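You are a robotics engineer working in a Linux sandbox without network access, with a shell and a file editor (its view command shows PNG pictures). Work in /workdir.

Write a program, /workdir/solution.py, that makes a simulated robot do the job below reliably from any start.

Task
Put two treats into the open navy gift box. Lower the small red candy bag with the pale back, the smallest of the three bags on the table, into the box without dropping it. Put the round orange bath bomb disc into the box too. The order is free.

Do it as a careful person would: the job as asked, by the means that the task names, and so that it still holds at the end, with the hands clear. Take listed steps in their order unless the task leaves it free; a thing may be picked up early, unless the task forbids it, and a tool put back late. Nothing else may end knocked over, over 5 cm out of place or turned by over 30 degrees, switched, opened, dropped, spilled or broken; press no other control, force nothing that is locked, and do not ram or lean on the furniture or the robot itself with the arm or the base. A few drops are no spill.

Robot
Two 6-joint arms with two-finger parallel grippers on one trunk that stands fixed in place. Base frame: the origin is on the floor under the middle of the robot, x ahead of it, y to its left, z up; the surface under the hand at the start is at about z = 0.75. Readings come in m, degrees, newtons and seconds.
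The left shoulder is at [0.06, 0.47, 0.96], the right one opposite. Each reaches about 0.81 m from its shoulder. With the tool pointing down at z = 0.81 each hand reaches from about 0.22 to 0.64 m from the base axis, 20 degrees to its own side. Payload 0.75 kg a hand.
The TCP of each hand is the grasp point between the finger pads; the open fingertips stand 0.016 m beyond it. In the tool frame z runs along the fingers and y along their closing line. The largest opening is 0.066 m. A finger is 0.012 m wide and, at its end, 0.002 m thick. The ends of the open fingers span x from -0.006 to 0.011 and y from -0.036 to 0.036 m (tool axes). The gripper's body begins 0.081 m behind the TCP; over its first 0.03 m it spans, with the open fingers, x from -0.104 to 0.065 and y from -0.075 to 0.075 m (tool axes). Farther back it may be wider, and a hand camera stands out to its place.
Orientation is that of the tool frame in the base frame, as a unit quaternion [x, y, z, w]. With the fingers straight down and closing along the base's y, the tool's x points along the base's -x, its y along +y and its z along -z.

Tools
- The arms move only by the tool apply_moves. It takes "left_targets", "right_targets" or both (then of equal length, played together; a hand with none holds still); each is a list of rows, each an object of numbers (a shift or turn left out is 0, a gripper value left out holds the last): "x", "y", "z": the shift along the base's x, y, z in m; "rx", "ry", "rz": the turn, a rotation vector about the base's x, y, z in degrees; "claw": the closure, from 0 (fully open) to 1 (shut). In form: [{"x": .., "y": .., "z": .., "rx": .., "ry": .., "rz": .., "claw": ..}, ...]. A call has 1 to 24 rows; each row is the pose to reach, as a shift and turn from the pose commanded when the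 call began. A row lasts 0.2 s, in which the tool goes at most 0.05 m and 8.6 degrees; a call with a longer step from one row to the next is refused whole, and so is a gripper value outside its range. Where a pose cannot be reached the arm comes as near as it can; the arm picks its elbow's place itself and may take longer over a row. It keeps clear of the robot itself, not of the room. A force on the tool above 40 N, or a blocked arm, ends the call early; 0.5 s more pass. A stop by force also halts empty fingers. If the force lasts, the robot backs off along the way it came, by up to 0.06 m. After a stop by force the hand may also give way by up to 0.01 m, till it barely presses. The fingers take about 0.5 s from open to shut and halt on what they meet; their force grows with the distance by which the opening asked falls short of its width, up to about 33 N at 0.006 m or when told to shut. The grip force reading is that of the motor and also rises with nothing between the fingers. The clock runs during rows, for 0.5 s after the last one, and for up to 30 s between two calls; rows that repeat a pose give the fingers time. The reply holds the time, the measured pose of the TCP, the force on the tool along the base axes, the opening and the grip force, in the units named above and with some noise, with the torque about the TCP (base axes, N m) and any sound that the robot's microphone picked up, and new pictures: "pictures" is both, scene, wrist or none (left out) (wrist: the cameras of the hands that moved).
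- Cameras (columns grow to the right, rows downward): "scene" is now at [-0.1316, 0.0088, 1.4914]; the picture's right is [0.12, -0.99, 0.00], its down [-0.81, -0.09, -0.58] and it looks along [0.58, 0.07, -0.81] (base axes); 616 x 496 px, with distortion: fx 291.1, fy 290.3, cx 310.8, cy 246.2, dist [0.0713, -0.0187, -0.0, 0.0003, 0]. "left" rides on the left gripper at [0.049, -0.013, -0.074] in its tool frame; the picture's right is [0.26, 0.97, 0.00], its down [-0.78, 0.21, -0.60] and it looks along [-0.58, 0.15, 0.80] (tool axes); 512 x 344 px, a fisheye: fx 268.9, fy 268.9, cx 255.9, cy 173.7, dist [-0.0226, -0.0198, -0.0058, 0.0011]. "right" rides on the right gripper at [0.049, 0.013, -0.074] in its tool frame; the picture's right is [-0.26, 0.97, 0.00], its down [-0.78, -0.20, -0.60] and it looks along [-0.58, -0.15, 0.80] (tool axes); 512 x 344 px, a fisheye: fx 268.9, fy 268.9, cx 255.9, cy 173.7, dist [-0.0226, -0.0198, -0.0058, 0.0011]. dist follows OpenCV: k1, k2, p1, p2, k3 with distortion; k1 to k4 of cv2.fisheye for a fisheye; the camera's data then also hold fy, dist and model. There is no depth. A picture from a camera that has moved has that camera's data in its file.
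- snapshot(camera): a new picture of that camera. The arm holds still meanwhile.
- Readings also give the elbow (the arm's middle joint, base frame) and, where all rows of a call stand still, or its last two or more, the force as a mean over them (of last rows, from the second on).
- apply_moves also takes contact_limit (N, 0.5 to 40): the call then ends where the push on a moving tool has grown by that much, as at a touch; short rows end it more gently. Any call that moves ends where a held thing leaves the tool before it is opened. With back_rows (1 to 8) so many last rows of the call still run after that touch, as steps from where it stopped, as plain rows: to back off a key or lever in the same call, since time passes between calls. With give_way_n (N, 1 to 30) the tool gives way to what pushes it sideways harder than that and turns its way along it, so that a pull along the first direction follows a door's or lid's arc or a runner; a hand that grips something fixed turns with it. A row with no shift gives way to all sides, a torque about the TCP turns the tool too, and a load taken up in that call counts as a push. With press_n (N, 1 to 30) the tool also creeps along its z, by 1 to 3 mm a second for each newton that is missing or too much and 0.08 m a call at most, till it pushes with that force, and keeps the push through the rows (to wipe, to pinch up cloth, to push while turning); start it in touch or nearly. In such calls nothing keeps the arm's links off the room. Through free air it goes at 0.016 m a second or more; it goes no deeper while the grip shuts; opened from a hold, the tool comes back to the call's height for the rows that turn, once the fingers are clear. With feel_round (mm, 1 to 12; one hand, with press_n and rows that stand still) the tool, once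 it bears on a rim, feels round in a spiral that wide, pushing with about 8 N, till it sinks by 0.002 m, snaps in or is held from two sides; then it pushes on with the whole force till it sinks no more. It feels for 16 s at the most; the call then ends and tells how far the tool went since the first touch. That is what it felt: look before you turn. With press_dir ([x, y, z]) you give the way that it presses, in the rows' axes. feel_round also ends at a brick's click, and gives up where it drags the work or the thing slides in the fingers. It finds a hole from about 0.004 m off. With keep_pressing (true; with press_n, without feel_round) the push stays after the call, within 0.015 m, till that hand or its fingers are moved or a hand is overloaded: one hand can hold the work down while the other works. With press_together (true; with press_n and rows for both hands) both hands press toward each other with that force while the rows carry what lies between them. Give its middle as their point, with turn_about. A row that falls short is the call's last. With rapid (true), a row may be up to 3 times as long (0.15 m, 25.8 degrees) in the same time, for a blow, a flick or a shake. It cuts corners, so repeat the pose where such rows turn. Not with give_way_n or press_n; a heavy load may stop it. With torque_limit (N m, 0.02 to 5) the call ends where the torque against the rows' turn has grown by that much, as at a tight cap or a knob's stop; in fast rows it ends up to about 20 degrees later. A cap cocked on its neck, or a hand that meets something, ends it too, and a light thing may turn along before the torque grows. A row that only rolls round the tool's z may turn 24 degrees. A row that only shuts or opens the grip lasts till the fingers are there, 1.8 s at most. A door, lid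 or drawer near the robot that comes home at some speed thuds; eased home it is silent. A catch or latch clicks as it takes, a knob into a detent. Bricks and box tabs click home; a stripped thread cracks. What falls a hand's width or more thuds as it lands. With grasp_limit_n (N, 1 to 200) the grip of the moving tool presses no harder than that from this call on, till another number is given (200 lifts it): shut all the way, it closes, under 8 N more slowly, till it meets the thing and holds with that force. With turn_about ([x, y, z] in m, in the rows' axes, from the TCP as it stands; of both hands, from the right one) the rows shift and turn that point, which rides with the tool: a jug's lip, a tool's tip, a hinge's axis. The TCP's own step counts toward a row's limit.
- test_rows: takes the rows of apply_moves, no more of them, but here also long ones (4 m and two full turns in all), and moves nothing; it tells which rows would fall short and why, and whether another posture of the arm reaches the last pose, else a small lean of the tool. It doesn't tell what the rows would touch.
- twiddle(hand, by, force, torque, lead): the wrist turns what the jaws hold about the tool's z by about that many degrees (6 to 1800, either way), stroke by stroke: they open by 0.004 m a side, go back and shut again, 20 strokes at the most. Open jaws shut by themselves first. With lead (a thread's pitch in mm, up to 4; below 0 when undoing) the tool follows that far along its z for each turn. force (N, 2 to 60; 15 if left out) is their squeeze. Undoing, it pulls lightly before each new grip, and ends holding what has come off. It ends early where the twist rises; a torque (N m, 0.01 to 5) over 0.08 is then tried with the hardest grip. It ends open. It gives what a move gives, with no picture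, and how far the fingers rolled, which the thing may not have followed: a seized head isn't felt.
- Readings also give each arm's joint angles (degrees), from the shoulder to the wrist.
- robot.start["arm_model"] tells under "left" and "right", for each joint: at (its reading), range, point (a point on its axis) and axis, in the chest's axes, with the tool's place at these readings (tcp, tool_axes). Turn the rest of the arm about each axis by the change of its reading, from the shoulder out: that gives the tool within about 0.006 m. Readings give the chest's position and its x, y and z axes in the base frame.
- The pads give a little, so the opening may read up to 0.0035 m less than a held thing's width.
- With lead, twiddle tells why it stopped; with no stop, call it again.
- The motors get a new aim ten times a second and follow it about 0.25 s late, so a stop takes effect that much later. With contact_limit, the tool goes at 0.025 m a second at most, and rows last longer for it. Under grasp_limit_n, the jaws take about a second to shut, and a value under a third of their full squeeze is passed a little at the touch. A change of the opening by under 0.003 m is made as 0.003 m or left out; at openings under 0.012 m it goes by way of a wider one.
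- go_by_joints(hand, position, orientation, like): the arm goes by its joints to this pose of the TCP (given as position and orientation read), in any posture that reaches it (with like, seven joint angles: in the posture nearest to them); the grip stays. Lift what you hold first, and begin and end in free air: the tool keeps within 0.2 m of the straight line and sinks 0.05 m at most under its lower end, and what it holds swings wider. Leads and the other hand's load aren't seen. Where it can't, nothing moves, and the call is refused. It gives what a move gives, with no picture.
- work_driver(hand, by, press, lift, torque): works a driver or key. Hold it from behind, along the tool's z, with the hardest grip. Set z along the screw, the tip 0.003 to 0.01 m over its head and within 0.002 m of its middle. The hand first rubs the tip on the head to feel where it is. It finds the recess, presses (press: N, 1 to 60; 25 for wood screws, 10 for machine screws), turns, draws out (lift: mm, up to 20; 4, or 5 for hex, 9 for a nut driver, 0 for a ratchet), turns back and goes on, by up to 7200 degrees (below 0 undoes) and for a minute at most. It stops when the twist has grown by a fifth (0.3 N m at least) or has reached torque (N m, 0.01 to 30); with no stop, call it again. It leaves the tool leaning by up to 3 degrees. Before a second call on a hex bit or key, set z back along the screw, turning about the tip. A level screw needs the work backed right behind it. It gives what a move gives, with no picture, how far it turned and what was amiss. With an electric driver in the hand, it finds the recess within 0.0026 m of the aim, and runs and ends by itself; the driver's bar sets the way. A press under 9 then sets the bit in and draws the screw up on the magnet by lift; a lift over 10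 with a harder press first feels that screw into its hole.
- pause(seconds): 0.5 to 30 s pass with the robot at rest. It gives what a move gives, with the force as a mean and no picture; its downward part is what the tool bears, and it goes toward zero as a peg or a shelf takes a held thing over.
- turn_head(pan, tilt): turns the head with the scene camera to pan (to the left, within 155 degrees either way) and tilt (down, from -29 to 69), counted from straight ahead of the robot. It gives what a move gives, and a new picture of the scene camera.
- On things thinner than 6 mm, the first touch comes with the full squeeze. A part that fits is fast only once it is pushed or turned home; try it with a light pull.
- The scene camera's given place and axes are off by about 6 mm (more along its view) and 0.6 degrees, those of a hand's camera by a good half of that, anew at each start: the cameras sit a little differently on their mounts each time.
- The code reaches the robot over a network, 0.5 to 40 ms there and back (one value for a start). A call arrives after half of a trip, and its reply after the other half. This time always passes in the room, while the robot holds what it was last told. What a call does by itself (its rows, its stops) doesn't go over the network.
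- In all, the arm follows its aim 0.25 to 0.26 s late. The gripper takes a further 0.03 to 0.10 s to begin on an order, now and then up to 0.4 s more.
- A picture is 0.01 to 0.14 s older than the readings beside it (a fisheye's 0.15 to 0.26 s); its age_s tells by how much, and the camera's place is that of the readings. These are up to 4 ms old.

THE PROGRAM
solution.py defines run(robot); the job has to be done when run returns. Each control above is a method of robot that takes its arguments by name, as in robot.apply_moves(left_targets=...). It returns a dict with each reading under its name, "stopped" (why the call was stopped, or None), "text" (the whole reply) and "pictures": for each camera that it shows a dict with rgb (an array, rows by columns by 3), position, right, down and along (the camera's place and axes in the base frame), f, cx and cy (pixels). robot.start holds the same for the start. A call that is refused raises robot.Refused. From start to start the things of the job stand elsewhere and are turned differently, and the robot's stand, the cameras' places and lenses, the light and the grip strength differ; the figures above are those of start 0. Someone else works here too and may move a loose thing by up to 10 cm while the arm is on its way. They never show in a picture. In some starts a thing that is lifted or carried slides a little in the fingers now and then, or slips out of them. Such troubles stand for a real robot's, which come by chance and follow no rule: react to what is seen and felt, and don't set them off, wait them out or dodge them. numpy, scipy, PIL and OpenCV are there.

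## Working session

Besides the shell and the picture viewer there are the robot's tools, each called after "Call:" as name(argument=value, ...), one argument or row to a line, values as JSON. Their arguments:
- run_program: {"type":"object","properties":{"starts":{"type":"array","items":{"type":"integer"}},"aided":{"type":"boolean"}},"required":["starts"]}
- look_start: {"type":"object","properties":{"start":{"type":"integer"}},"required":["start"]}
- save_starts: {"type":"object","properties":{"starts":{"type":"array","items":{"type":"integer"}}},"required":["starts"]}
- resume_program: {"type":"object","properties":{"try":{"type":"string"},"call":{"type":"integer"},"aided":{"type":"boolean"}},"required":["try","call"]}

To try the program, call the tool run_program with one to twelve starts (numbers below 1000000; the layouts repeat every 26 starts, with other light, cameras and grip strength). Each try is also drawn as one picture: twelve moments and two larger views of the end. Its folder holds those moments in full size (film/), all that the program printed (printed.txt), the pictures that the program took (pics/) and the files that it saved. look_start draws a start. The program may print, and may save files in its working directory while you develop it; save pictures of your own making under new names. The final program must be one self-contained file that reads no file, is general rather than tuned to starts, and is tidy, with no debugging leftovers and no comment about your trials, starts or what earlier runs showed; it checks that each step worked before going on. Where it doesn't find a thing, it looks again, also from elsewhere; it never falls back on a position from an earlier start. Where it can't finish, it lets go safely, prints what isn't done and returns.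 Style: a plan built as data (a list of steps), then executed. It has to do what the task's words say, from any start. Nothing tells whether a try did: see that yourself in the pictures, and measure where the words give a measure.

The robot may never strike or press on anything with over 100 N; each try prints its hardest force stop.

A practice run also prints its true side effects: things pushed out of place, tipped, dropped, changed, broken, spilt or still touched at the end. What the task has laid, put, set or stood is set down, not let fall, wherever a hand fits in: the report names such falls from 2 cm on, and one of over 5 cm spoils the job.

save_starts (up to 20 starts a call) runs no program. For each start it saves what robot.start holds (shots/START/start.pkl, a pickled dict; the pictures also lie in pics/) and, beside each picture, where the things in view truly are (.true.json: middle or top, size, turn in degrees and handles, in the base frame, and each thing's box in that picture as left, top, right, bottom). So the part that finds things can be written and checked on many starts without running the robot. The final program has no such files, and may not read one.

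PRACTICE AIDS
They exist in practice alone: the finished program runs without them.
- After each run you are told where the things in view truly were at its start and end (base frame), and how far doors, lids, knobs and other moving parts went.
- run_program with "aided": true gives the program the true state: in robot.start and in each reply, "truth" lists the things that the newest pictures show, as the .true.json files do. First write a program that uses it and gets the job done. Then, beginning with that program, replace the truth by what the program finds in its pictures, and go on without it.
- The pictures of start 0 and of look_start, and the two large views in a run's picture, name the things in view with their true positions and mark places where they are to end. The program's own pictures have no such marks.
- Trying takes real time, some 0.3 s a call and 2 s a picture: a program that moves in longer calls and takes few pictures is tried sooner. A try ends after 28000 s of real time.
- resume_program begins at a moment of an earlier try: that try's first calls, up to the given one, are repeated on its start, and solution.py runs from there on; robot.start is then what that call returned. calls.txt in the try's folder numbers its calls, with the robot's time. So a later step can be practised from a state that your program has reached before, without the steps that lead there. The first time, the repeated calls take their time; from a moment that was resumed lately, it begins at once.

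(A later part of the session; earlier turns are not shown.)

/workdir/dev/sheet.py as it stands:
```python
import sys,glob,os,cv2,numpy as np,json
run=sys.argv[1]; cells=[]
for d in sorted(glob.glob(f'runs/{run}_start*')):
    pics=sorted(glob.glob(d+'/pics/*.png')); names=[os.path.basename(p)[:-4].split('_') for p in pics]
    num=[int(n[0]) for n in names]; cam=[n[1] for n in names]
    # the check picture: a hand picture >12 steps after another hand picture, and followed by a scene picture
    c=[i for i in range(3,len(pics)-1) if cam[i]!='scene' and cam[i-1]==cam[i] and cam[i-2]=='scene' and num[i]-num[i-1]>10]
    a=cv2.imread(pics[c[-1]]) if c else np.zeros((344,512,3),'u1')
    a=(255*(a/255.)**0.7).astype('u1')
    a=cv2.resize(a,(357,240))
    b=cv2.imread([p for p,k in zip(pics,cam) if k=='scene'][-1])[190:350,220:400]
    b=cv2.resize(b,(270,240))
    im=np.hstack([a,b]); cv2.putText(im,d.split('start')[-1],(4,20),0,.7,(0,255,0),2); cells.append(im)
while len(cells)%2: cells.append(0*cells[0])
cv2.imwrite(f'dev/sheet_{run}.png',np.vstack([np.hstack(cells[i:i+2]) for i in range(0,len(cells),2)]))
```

View /workdir/dev/sheet_022.png

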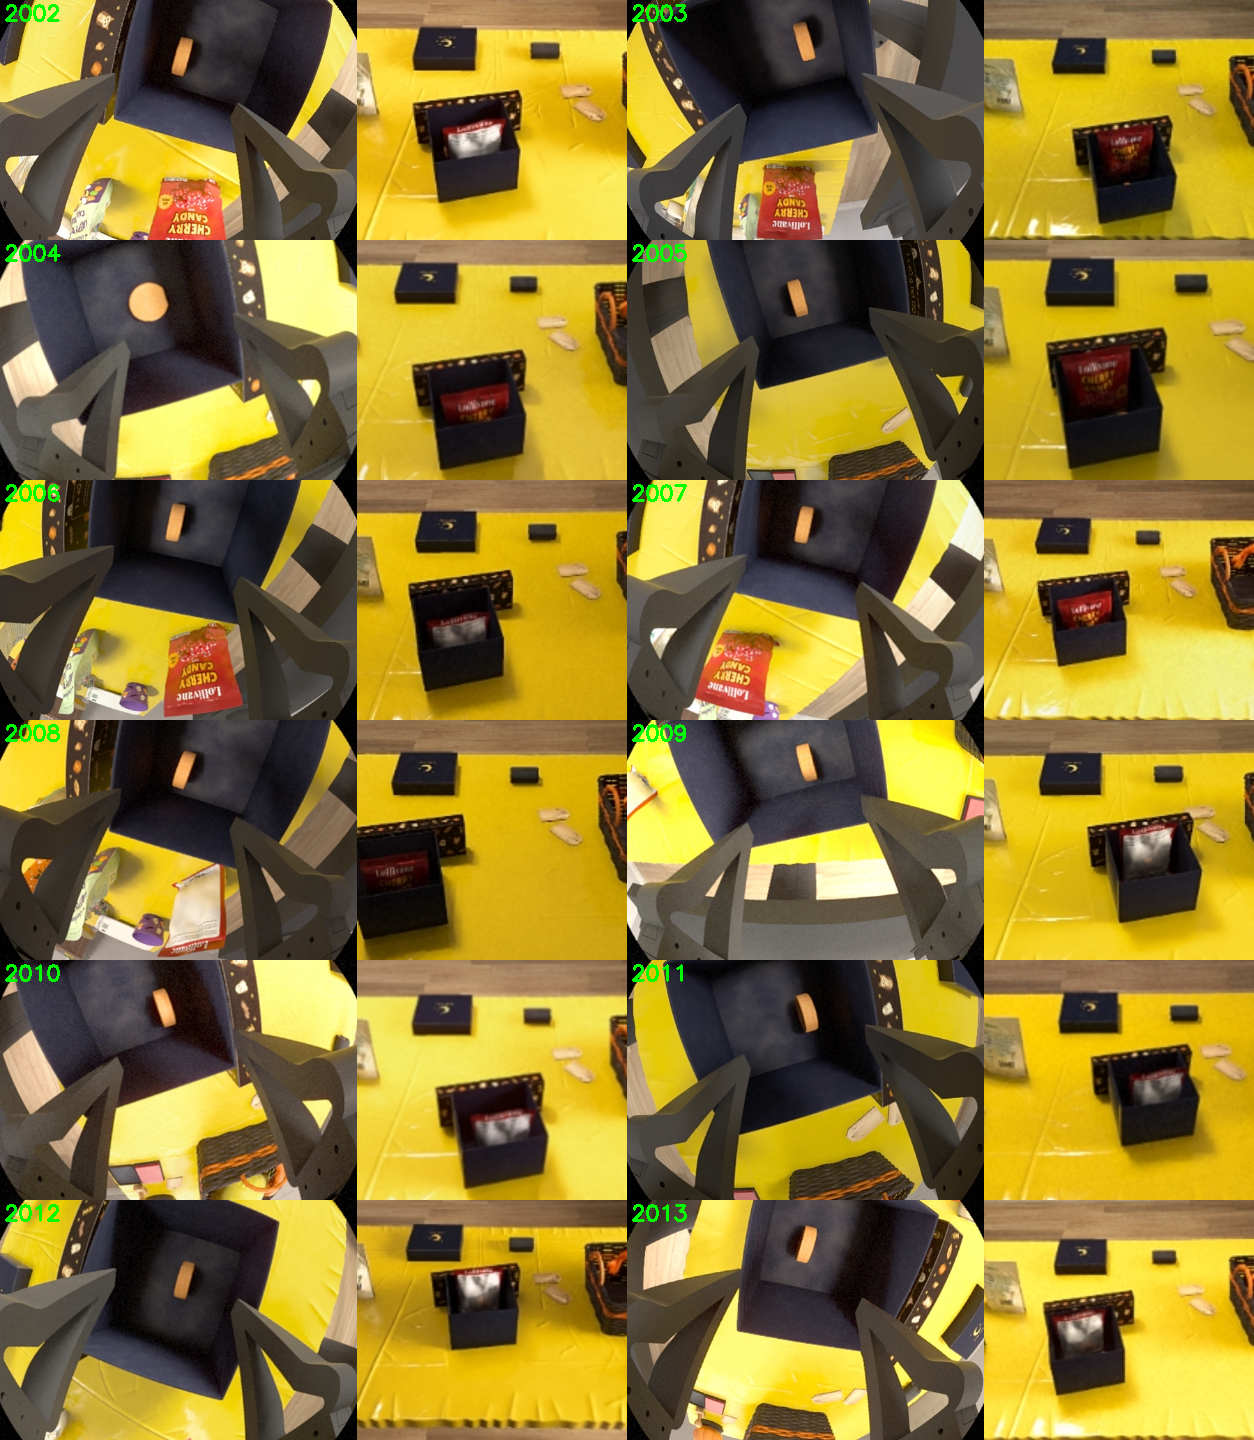

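Call:
run_program(
  starts=[2014,2015,2016,2017,2018,2019,2020,2021,2022,2023,2024,2025],
  aided=false,
)

```text
start 2014: the program ran to its end; ended at 132 s after 89 calls; force stops 0; side effects: none; picture: runs/023_start2014/film.png
truly, at the start (base frame, m): candy bag middle [0.42, 0.25, 0.835], turned 99.0 degrees; navy gift box middle [0.391, -0.016, 0.816], turned 102.0 degrees; bath bomb disc middle [0.332, -0.174, 0.773], turned -99.0 degrees; bath bomb box flap middle [0.473, 0.122, 0.803], turned to 0.0 degrees (shut 0.0, open 150.0); black bath bomb box middle [0.498, -0.002, 0.804], turned 101.0 degrees
truly, at the end (base frame, m): candy bag middle [0.432, -0.009, 0.839], turned 101.0 degrees; navy gift box middle [0.391, -0.016, 0.816], turned 102.0 degrees; boo stamp middle [0.335, -0.56, 0.786], turned 100.0 degrees; treat tub middle [0.375, 0.605, 0.785], turned 90.0 degrees; ink pad lid middle [0.312, -0.46, 0.753], turned to 180.0 degrees (shut 0.0, open 180.0); ink pad middle [0.384, -0.46, 0.757], turned 90.0 degrees; pumpkin lamp middle [0.375, -0.7, 0.824], turned 90.0 degrees; pouch of crispy chocolates middle [0.55, 0.465, 0.845], turned 78.0 degrees; candy jar lid middle [0.55, 0.65, 0.862], turned 90.0 degrees; wooden gift tag middle [0.445, -0.565, 0.752], turned 84.0 degrees; candy corn plush toy middle [0.695, -0.539, 0.843]; candy jar middle [0.55, 0.65, 0.807], turned 90.0 degrees
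truly, parts that move: bath bomb box flap turns from 0 (shut) to 150 (open) degrees: 0 at the start, 0 to 0 on the way, 0 at the end; ink pad lid turns from 0 (shut) to 180 (open) degrees: 180 at the start, 180 to 180 on the way, 180 at the end
The bath bomb disc is in the box.
The candy bag is in the box.

start 2015: the program ran to its end; ended at 130 s after 86 calls; force stops 0; side effects: none; picture: runs/023_start2015/film.png
truly, at the start (base frame, m): candy bag middle [0.359, 0.38, 0.835], turned -19.0 degrees; navy gift box middle [0.43, 0.034, 0.816], turned 102.0 degrees; bath bomb disc middle [0.419, -0.117, 0.773], turned -104.0 degrees; bath bomb box flap middle [0.513, 0.172, 0.803], turned to 0.0 degrees (shut 0.0, open 150.0); black bath bomb box middle [0.538, 0.048, 0.804], turned 101.0 degrees
truly, at the end (base frame, m): candy bag middle [0.463, 0.043, 0.839], turned -81.0 degrees; navy gift box middle [0.429, 0.033, 0.816], turned 102.0 degrees; boo stamp middle [0.335, -0.51, 0.786], turned 100.0 degrees; pumpkin lamp middle [0.375, -0.65, 0.824], turned 90.0 degrees; ink pad lid middle [0.312, -0.41, 0.753], turned to 180.0 degrees (shut 0.0, open 180.0); treat tub middle [0.375, 0.655, 0.785], turned 90.0 degrees; ink pad middle [0.384, -0.41, 0.757], turned 90.0 degrees; pouch of crispy chocolates middle [0.55, 0.515, 0.845], turned 78.0 degrees; wooden gift tag middle [0.445, -0.515, 0.752], turned 84.0 degrees; candy jar lid middle [0.55, 0.7, 0.862], turned 90.0 degrees; candy corn plush toy middle [0.695, -0.489, 0.843]
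truly, parts that move: bath bomb box flap turns from 0 (shut) to 150 (open) degrees: 0 at the start, 0 to 0 on the way, 0 at the end; ink pad lid turns from 0 (shut) to 180 (open) degrees: 180 at the start, 180 to 180 on the way, 180 at the end
The bath bomb disc is in the box.
The candy bag is in the box.

start 2016: the program ran to its end; ended at 123 s after 83 calls; force stops 0; side effects: none; picture: runs/023_start2016/film.png
truly, at the start (base frame, m): candy bag middle [0.408, 0.233, 0.835], turned -148.0 degrees; navy gift box middle [0.405, -0.016, 0.816], turned 102.0 degrees; bath bomb disc middle [0.384, -0.298, 0.773], turned -34.0 degrees; bath bomb box flap middle [0.488, 0.122, 0.803], turned to 0.0 degrees (shut 0.0, open 150.0); black bath bomb box middle [0.513, -0.002, 0.804], turned 101.0 degrees; ink pad lid middle [0.312, -0.46, 0.753], turned to 180.0 degrees (shut 0.0, open 180.0); ink pad middle [0.384, -0.46, 0.757], turned 90.0 degrees
truly, at the end (base frame, m): candy bag middle [0.373, -0.023, 0.839], turned -79.0 degrees; navy gift box middle [0.404, -0.018, 0.816], turned 102.0 degrees; bath bomb disc middle [0.442, -0.039, 0.777], turned -76.0 degrees; boo stamp middle [0.335, -0.56, 0.786], turned 100.0 degrees; treat tub middle [0.375, 0.605, 0.785], turned 90.0 degrees; ink pad lid middle [0.312, -0.46, 0.753], turned to 180.0 degrees (shut 0.0, open 180.0); pumpkin lamp middle [0.375, -0.7, 0.824], turned 90.0 degrees; ink pad middle [0.384, -0.46, 0.757], turned 90.0 degrees; pouch of crispy chocolates middle [0.55, 0.465, 0.845], turned 78.0 degrees; candy jar lid middle [0.55, 0.65, 0.862], turned 90.0 degrees; wooden gift tag middle [0.445, -0.565, 0.752], turned 84.0 degrees; candy corn plush toy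 middle [0.695, -0.54, 0.843]; candy jar middle [0.55, 0.65, 0.807], turned 90.0 degrees
truly, parts that move: bath bomb box flap turns from 0 (shut) to 150 (open) degrees: 0 at the start, 0 to 0 on the way, 0 at the end; ink pad lid turns from 0 (shut) to 180 (open) degrees: 180 at the start, 180 to 180 on the way, 180 at the end; pumpkin lamp button slides from 0 (shut) to 2 (open) mm: -0 at the start, -0 to -0 on the way, -0 at the end
The bath bomb disc is in the box.
The candy bag is in the box.

start 2017: the program ran to its end; ended at 130 s after 87 calls; force stops 0; side effects: none; picture: runs/023_start2017/film.png
truly, at the start (base frame, m): candy bag middle [0.329, 0.317, 0.835], turned 57.0 degrees; navy gift box middle [0.455, 0.034, 0.816], turned 102.0 degrees; bath bomb disc middle [0.378, -0.147, 0.773], turned 50.0 degrees; bath bomb box flap middle [0.538, 0.172, 0.803], turned to 0.0 degrees (shut 0.0, open 150.0); black bath bomb box middle [0.563, 0.048, 0.804], turned 101.0 degrees; ink pad lid middle [0.312, -0.41, 0.753], turned to 180.0 degrees (shut 0.0, open 180.0)
truly, at the end (base frame, m): candy bag middle [0.497, 0.041, 0.839], turned 103.0 degrees; navy gift box middle [0.456, 0.035, 0.816], turned 102.0 degrees; boo stamp middle [0.335, -0.51, 0.786], turned 100.0 degrees; pumpkin lamp middle [0.375, -0.65, 0.824], turned 90.0 degrees; ink pad lid middle [0.312, -0.41, 0.753], turned to 180.0 degrees (shut 0.0, open 180.0); treat tub middle [0.375, 0.655, 0.785], turned 90.0 degrees; ink pad middle [0.384, -0.41, 0.757], turned 90.0 degrees; pouch of crispy chocolates middle [0.55, 0.515, 0.845], turned 78.0 degrees; wooden gift tag middle [0.445, -0.515, 0.752], turned 84.0 degrees; candy jar lid middle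 [0.55, 0.7, 0.862], turned 90.0 degrees; candy corn plush toy middle [0.695, -0.49, 0.843]
truly, parts that move: bath bomb box flap turns from 0 (shut) to 150 (open) degrees: 0 at the start, 0 to 0 on the way, 0 at the end; ink pad lid turns from 0 (shut) to 180 (open) degrees: 180 at the start, 180 to 180 on the way, 180 at the end
The bath bomb disc is in the box.
The candy bag is in the box.

start 2018: the program ran to its end; ended at 187 s after 112 calls; force stops 0; side effects: bath bomb disc was let fall 3 cm into its place; picture: runs/023_start2018/film.png
truly, at the start (base frame, m): candy bag middle [0.441, 0.275, 0.835], turned 169.0 degrees; navy gift box middle [0.575, 0.034, 0.816], turned 102.0 degrees; bath bomb disc middle [0.558, -0.139, 0.773], turned -38.0 degrees
truly, at the end (base frame, m): candy bag middle [0.608, 0.047, 0.839], turned 102.0 degrees; navy gift box middle [0.571, 0.04, 0.816], turned 101.0 degrees; boo stamp middle [0.385, -0.51, 0.786], turned 100.0 degrees; pumpkin lamp middle [0.425, -0.65, 0.824], turned 90.0 degrees; treat tub middle [0.425, 0.655, 0.785], turned 90.0 degrees; ink pad lid middle [0.362, -0.41, 0.753], turned to 180.0 degrees (shut 0.0, open 180.0); ink pad middle [0.434, -0.41, 0.757], turned 90.0 degrees; pouch of crispy chocolates middle [0.6, 0.515, 0.845], turned 78.0 degrees; wooden gift tag middle [0.495, -0.515, 0.752], turned 84.0 degrees; candy jar lid middle [0.6, 0.7, 0.862], turned 90.0 degrees
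truly, parts that move: ink pad lid turns from 0 (shut) to 180 (open) degrees: 180 at the start, 180 to 180 on the way, 180 at the end; bath bomb box flap turns from 0 (shut) to 150 (open) degrees: 0 at the start, 0 to 0 on the way, 0 at the end; pumpkin lamp button slides from 0 (shut) to 2 (open) mm: -0 at the start, -0 to -0 on the way, -0 at the end
The bath bomb disc is in the box.
The candy bag is in the box.

start 2019: the program ran to its end; ended at 183 s after 113 calls; force stops 0; side effects: none; picture: runs/023_start2019/film.png
truly, at the start (base frame, m): candy bag middle [0.371, 0.404, 0.835], turned 176.0 degrees; navy gift box middle [0.514, 0.132, 0.816], turned 102.0 degrees; bath bomb disc middle [0.563, -0.043, 0.773], turned 4.0 degrees
truly, at the end (base frame, m): candy bag middle [0.471, 0.129, 0.839], turned -75.0 degrees; navy gift box middle [0.514, 0.132, 0.816], turned 102.0 degrees; boo stamp middle [0.385, -0.51, 0.786], turned 100.0 degrees; pumpkin lamp middle [0.425, -0.65, 0.824], turned 90.0 degrees; ink pad lid middle [0.362, -0.41, 0.753], turned to 180.0 degrees (shut 0.0, open 180.0); treat tub middle [0.425, 0.655, 0.785], turned 90.0 degrees; ink pad middle [0.434, -0.41, 0.757], turned 90.0 degrees; wooden gift tag middle [0.495, -0.515, 0.752], turned 84.0 degrees; pouch of crispy chocolates middle [0.6, 0.515, 0.845], turned 78.0 degrees; candy jar lid middle [0.6, 0.7, 0.862], turned 90.0 degrees
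truly, parts that move: ink pad lid turns from 0 (shut) to 180 (open) degrees: 180 at the start, 180 to 180 on the way, 180 at the end; bath bomb box flap turns from 0 (shut) to 150 (open) degrees: 0 at the start, 0 to 0 on the way, 0 at the end
The bath bomb disc is in the box.
The candy bag is in the box.

start 2020: the program ran to its end; ended at 141 s after 88 calls; force stops 0; side effects: bath bomb disc was let fall 2 cm into its place; picture: runs/023_start2020/film.png
truly, at the start (base frame, m): candy bag middle [0.568, 0.294, 0.835], turned 172.0 degrees; navy gift box middle [0.588, 0.034, 0.816], turned 102.0 degrees; bath bomb disc middle [0.411, -0.134, 0.773], turned -78.0 degrees
truly, at the end (base frame, m): candy bag middle [0.626, 0.033, 0.839], turned 96.0 degrees; navy gift box middle [0.581, 0.032, 0.816], turned 98.0 degrees; boo stamp middle [0.335, -0.51, 0.786], turned 100.0 degrees; pumpkin lamp middle [0.375, -0.65, 0.824], turned 90.0 degrees; ink pad lid middle [0.312, -0.41, 0.753], turned to 180.0 degrees (shut 0.0, open 180.0); treat tub middle [0.375, 0.655, 0.785], turned 90.0 degrees; ink pad middle [0.384, -0.41, 0.757], turned 90.0 degrees; pouch of crispy chocolates middle [0.55, 0.515, 0.845], turned 78.0 degrees; wooden gift tag middle [0.445, -0.515, 0.752], turned 84.0 degrees; candy jar lid middle [0.55, 0.7, 0.862], turned 90.0 degrees; candy corn plush toy middle [0.695, -0.49, 0.843]
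truly, parts that move: ink pad lid turns from 0 (shut) to 180 (open) degrees: 180 at the start, 180 to 180 on the way, 180 at the end; bath bomb box flap turns from 0 (shut) to 150 (open) degrees: 0 at the start, 0 to 0 on the way, 0 at the end
The bath bomb disc is in the box.
The candy bag is in the box.

start 2021: the program ran to its end; ended at 129 s after 91 calls; force stops 0; side effects: bath bomb disc was let fall 2 cm into its place; picture: runs/023_start2021/film.png
truly, at the start (base frame, m): candy bag middle [0.48, 0.294, 0.835], turned 119.0 degrees; navy gift box middle [0.544, -0.004, 0.816], turned 102.0 degrees; bath bomb disc middle [0.405, -0.264, 0.773], turned 7.0 degrees; bath bomb box flap middle [0.627, 0.134, 0.803], turned to 0.0 degrees (shut 0.0, open 150.0); pouch of crispy chocolates middle [0.6, 0.415, 0.845], turned 78.0 degrees
truly, at the end (base frame, m): candy bag middle [0.512, -0.016, 0.839], turned 99.0 degrees; navy gift box middle [0.543, -0.004, 0.816], turned 102.0 degrees; ink pad lid middle [0.362, -0.51, 0.753], turned to 180.0 degrees (shut 0.0, open 180.0); boo stamp middle [0.385, -0.61, 0.786], turned 100.0 degrees; treat tub middle [0.425, 0.555, 0.785], turned 90.0 degrees; ink pad middle [0.434, -0.51, 0.757], turned 90.0 degrees; pumpkin lamp middle [0.425, -0.75, 0.824], turned 90.0 degrees; candy jar lid middle [0.6, 0.6, 0.862], turned 90.0 degrees; wooden gift tag middle [0.495, -0.615, 0.752], turned 84.0 degrees; pouch of crispy chocolates middle [0.6, 0.415, 0.845], turned 78.0 degrees
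truly, parts that move: bath bomb box flap turns from 0 (shut) to 150 (open) degrees: 0 at the start, 0 to 0 on the way, 0 at the end; ink pad lid turns from 0 (shut) to 180 (open) degrees: 180 at the start, 180 to 180 on the way, 180 at the end
The bath bomb disc is in the box.
The candy bag is in the box.

start 2022: the program ran to its end; ended at 183 s after 112 calls; force stops 5, the hardest at 40 N; side effects: none; picture: runs/023_start2022/film.png
truly, at the start (base frame, m): candy bag middle [0.383, 0.217, 0.835], turned 74.0 degrees; navy gift box middle [0.544, 0.028, 0.816], turned 102.0 degrees; bath bomb disc middle [0.414, -0.187, 0.773], turned 67.0 degrees; bath bomb box flap middle [0.627, 0.166, 0.803], turned to 0.0 degrees (shut 0.0, open 150.0); pouch of crispy chocolates middle [0.6, 0.465, 0.845], turned 78.0 degrees; black bath bomb box middle [0.652, 0.042, 0.804], turned 101.0 degrees
truly, at the end (base frame, m): candy bag middle [0.582, 0.034, 0.839], turned 103.0 degrees; navy gift box middle [0.545, 0.027, 0.816], turned 102.0 degrees; boo stamp middle [0.385, -0.56, 0.786], turned 100.0 degrees; treat tub middle [0.425, 0.605, 0.785], turned 90.0 degrees; ink pad lid middle [0.362, -0.46, 0.753], turned to 180.0 degrees (shut 0.0, open 180.0); ink pad middle [0.434, -0.46, 0.757], turned 90.0 degrees; pumpkin lamp middle [0.425, -0.7, 0.824], turned 90.0 degrees; pouch of crispy chocolates middle [0.6, 0.465, 0.845], turned 78.0 degrees; wooden gift tag middle [0.495, -0.565, 0.752], turned 84.0 degrees; candy jar lid middle [0.6, 0.65, 0.862], turned 90.0 degrees
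truly, parts that move: bath bomb box flap turns from 0 (shut) to 150 (open) degrees: 0 at the start, 0 to 0 on the way, 0 at the end; ink pad lid turns from 0 (shut) to 180 (open) degrees: 180 at the start, 180 to 180 on the way, 180 at the end
The bath bomb disc is in the box.
The candy bag is in the box.

start 2023: the program ran to its end; ended at 127 s after 85 calls; force stops 0; side effects: none; picture: runs/023_start2023/film.png
truly, at the start (base frame, m): candy bag middle [0.412, 0.257, 0.835], turned -8.0 degrees; navy gift box middle [0.401, -0.066, 0.816], turned 102.0 degrees; bath bomb disc middle [0.331, -0.348, 0.773], turned 91.0 degrees; bath bomb box flap middle [0.483, 0.072, 0.803], turned to 0.0 degrees (shut 0.0, open 150.0); black bath bomb box middle [0.508, -0.052, 0.804], turned 101.0 degrees; ink pad middle [0.384, -0.51, 0.757], turned 90.0 degrees; ink pad lid middle [0.312, -0.51, 0.753], turned to 180.0 degrees (shut 0.0, open 180.0)
truly, at the end (base frame, m): candy bag middle [0.361, -0.075, 0.839], turned -76.0 degrees; navy gift box middle [0.401, -0.065, 0.816], turned 102.0 degrees; treat tub middle [0.375, 0.555, 0.785], turned 90.0 degrees; boo stamp middle [0.335, -0.61, 0.786], turned 100.0 degrees; ink pad lid middle [0.312, -0.51, 0.753], turned to 180.0 degrees (shut 0.0, open 180.0); ink pad middle [0.384, -0.51, 0.757], turned 90.0 degrees; candy jar lid middle [0.55, 0.6, 0.862], turned 90.0 degrees; pouch of crispy chocolates middle [0.55, 0.415, 0.845], turned 78.0 degrees; pumpkin lamp middle [0.375, -0.75, 0.824], turned 90.0 degrees; wooden gift tag middle [0.445, -0.615, 0.752], turned 84.0 degrees; candy jar middle [0.55, 0.6, 0.807], turned 90.0 degrees; kitchen scale middle [0.415, 0.725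, 0.759], turned 90.0 degrees; candy corn plush toy middle [0.695, -0.59, 0.843]
truly, parts that move: bath bomb box flap turns from 0 (shut) to 150 (open) degrees: 0 at the start, 0 to 0 on the way, 0 at the end; ink pad lid turns from 0 (shut) to 180 (open) degrees: 180 at the start, 180 to 180 on the way, 180 at the end
The bath bomb disc is in the box.
The candy bag is in the box.

start 2024: the program ran to its end; ended at 132 s after 85 calls; force stops 0; side effects: none; picture: runs/023_start2024/film.png
truly, at the start (base frame, m): candy bag middle [0.367, 0.278, 0.835], turned -62.0 degrees; navy gift box middle [0.464, 0.064, 0.816], turned 102.0 degrees; bath bomb disc middle [0.375, -0.035, 0.773], turned -99.0 degrees; pouch of crispy chocolates middle [0.55, 0.415, 0.845], turned 78.0 degrees; bath bomb box flap middle [0.577, 0.185, 0.803], turned to 0.0 degrees (shut 0.0, open 150.0); treat tub middle [0.375, 0.555, 0.785], turned 90.0 degrees; black bath bomb box middle [0.602, 0.061, 0.804], turned 101.0 degrees
truly, at the end (base frame, m): candy bag middle [0.44, 0.062, 0.839], turned -76.0 degrees; navy gift box middle [0.464, 0.064, 0.816], turned 102.0 degrees; treat tub middle [0.375, 0.555, 0.785], turned 90.0 degrees; boo stamp middle [0.335, -0.61, 0.786], turned 100.0 degrees; ink pad lid middle [0.312, -0.51, 0.753], turned to 180.0 degrees (shut 0.0, open 180.0); ink pad middle [0.384, -0.51, 0.757], turned 90.0 degrees; candy jar lid middle [0.55, 0.6, 0.862], turned 90.0 degrees; pouch of crispy chocolates middle [0.55, 0.415, 0.845], turned 78.0 degrees; pumpkin lamp middle [0.375, -0.75, 0.824], turned 90.0 degrees; wooden gift tag middle [0.445, -0.615, 0.752], turned 84.0 degrees; candy jar middle [0.55, 0.6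, 0.807], turned 90.0 degrees; kitchen scale middle [0.415, 0.725, 0.759], turned 90.0 degrees; candy corn plush toy middle [0.695, -0.589, 0.843]
truly, parts that move: bath bomb box flap turns from 0 (shut) to 150 (open) degrees: 0 at the start, 0 to 0 on the way, 0 at the end; ink pad lid turns from 0 (shut) to 180 (open) degrees: 180 at the start, 180 to 180 on the way, 180 at the end
The bath bomb disc is in the box.
The candy bag is in the box.

start 2025: the program ran to its end; ended at 149 s after 99 calls; force stops 2, the hardest at 40 N; side effects: none; picture: runs/023_start2025/film.png
truly, at the start (base frame, m): candy bag middle [0.5, 0.232, 0.835], turned 62.0 degrees; navy gift box middle [0.494, -0.072, 0.816], turned 102.0 degrees; bath bomb disc middle [0.496, -0.223, 0.773], turned -17.0 degrees; bath bomb box flap middle [0.577, 0.066, 0.803], turned to 0.0 degrees (shut 0.0, open 150.0)
truly, at the end (base frame, m): candy bag middle [0.522, -0.073, 0.839], turned -80.0 degrees; navy gift box middle [0.49, -0.075, 0.816], turned 100.0 degrees; boo stamp middle [0.335, -0.56, 0.786], turned 100.0 degrees; treat tub middle [0.375, 0.605, 0.785], turned 90.0 degrees; ink pad lid middle [0.312, -0.46, 0.753], turned to 180.0 degrees (shut 0.0, open 180.0); ink pad middle [0.384, -0.46, 0.757], turned 90.0 degrees; pumpkin lamp middle [0.375, -0.7, 0.824], turned 90.0 degrees; pouch of crispy chocolates middle [0.55, 0.465, 0.845], turned 78.0 degrees; candy jar lid middle [0.55, 0.65, 0.862], turned 90.0 degrees; wooden gift tag middle [0.445, -0.565, 0.752], turned 84.0 degrees; candy corn plush toy middle [0.695, -0.539, 0.843]; candy jar middle [0.55, 0.65, 0.807], turned 90.0 degrees
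truly, parts that move: bath bomb box flap turns from 0 (shut) to 150 (open) degrees: 0 at the start, 0 to 0 on the way, 0 at the end; ink pad lid turns from 0 (shut) to 180 (open) degrees: 180 at the start, 180 to 180 on the way, 180 at the end
The bath bomb disc is in the box.
The candy bag is in the box.
```

```bash
cd /workdir && python3 dev/sheet.py 023; grep -n -i "stop\|limit" runs/023_start2022/calls.txt runs/023_start2025/calls.txt | head; cat runs/023_start2022/printed.txt; cat runs/023_start2022/calls.txt | awk '{printf "%s:%s:%s  ",$1,$2,substr($4,1,4)}'
```

```text
The bath bomb disc is in the box.
The candy bag is in the box.
1:4.3:appl  2:8.7:appl  3:10.6:appl  4:11.8:turn  5:31.6:appl  6:33.1:appl  7:33.2:snap  8:34.5:appl  9:34.6:snap  10:35.5:appl  11:36.2:appl  12:37.1:appl  13:37.9:appl  14:40.0:appl  15:41.3:appl  16:45.9:appl  17:47.7:appl  18:47.7:snap  19:49.0:appl  20:49.9:appl  21:50.7:appl  22:51.4:appl  23:52.3:appl  24:53.7:appl  25:58.0:appl  26:61.0:appl  27:62.0:turn  28:75.1:appl  29:78.0:appl  30:78.1:snap  31:79.5:appl  32:79.5:snap  33:80.6:appl  34:81.3:appl  35:82.1:appl  36:82.8:appl  37:83.6:appl  38:85.7:appl  39:87.0:appl  40:87.7:snap  41:92.1:appl  42:93.6:appl  43:93.6:snap  44:94.0:snap  45:97.8:appl  46:97.9:snap  47:98.3:snap  48:99.7:appl  49:100.6:appl  50:102.0:appl  51:103.2:appl  52:104.1:appl  53:105.1:appl  54:106.0:appl  55:106.7:appl  56:107.7:appl  57:108.4:appl  58:109.2:appl  59:110.2:appl  60:111.2:appl  61:112.5:appl  62:113.2:appl  63:114.2:appl  64:115.2:appl  65:116.5:appl  66:117.6:appl  67:118.5:appl  68:119.5:appl  69:120.8:appl  70:120.8:snap  71:125.9:appl  72:128.2:appl  73:129.2:turn  74:138.6:appl  75:139.3:appl  76:139.3:snap  77:142.2:appl  78:142.2:snap  79:143.6:appl  80:143.6:snap  81:144.9:appl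  82:145.8:appl  83:146.6:appl  84:147.3:appl  85:148.4:appl  86:149.8:appl  87:154.9:appl  88:155.0:snap  89:157.2:appl  90:157.2:snap  91:158.5:appl  92:159.3:appl  93:160.4:appl  94:161.9:appl  95:162.8:appl  96:163.7:appl  97:164.5:appl  98:165.2:appl  99:165.9:appl  100:166.9:appl  101:167.8:appl  102:168.9:appl  103:170.1:appl  104:171.0:appl  105:172.3:appl  106:173.3:appl  107:174.0:appl  108:174.9:appl  109:176.7:appl  110:181.0:appl  111:181.8:appl  112:182.8:turn  
```

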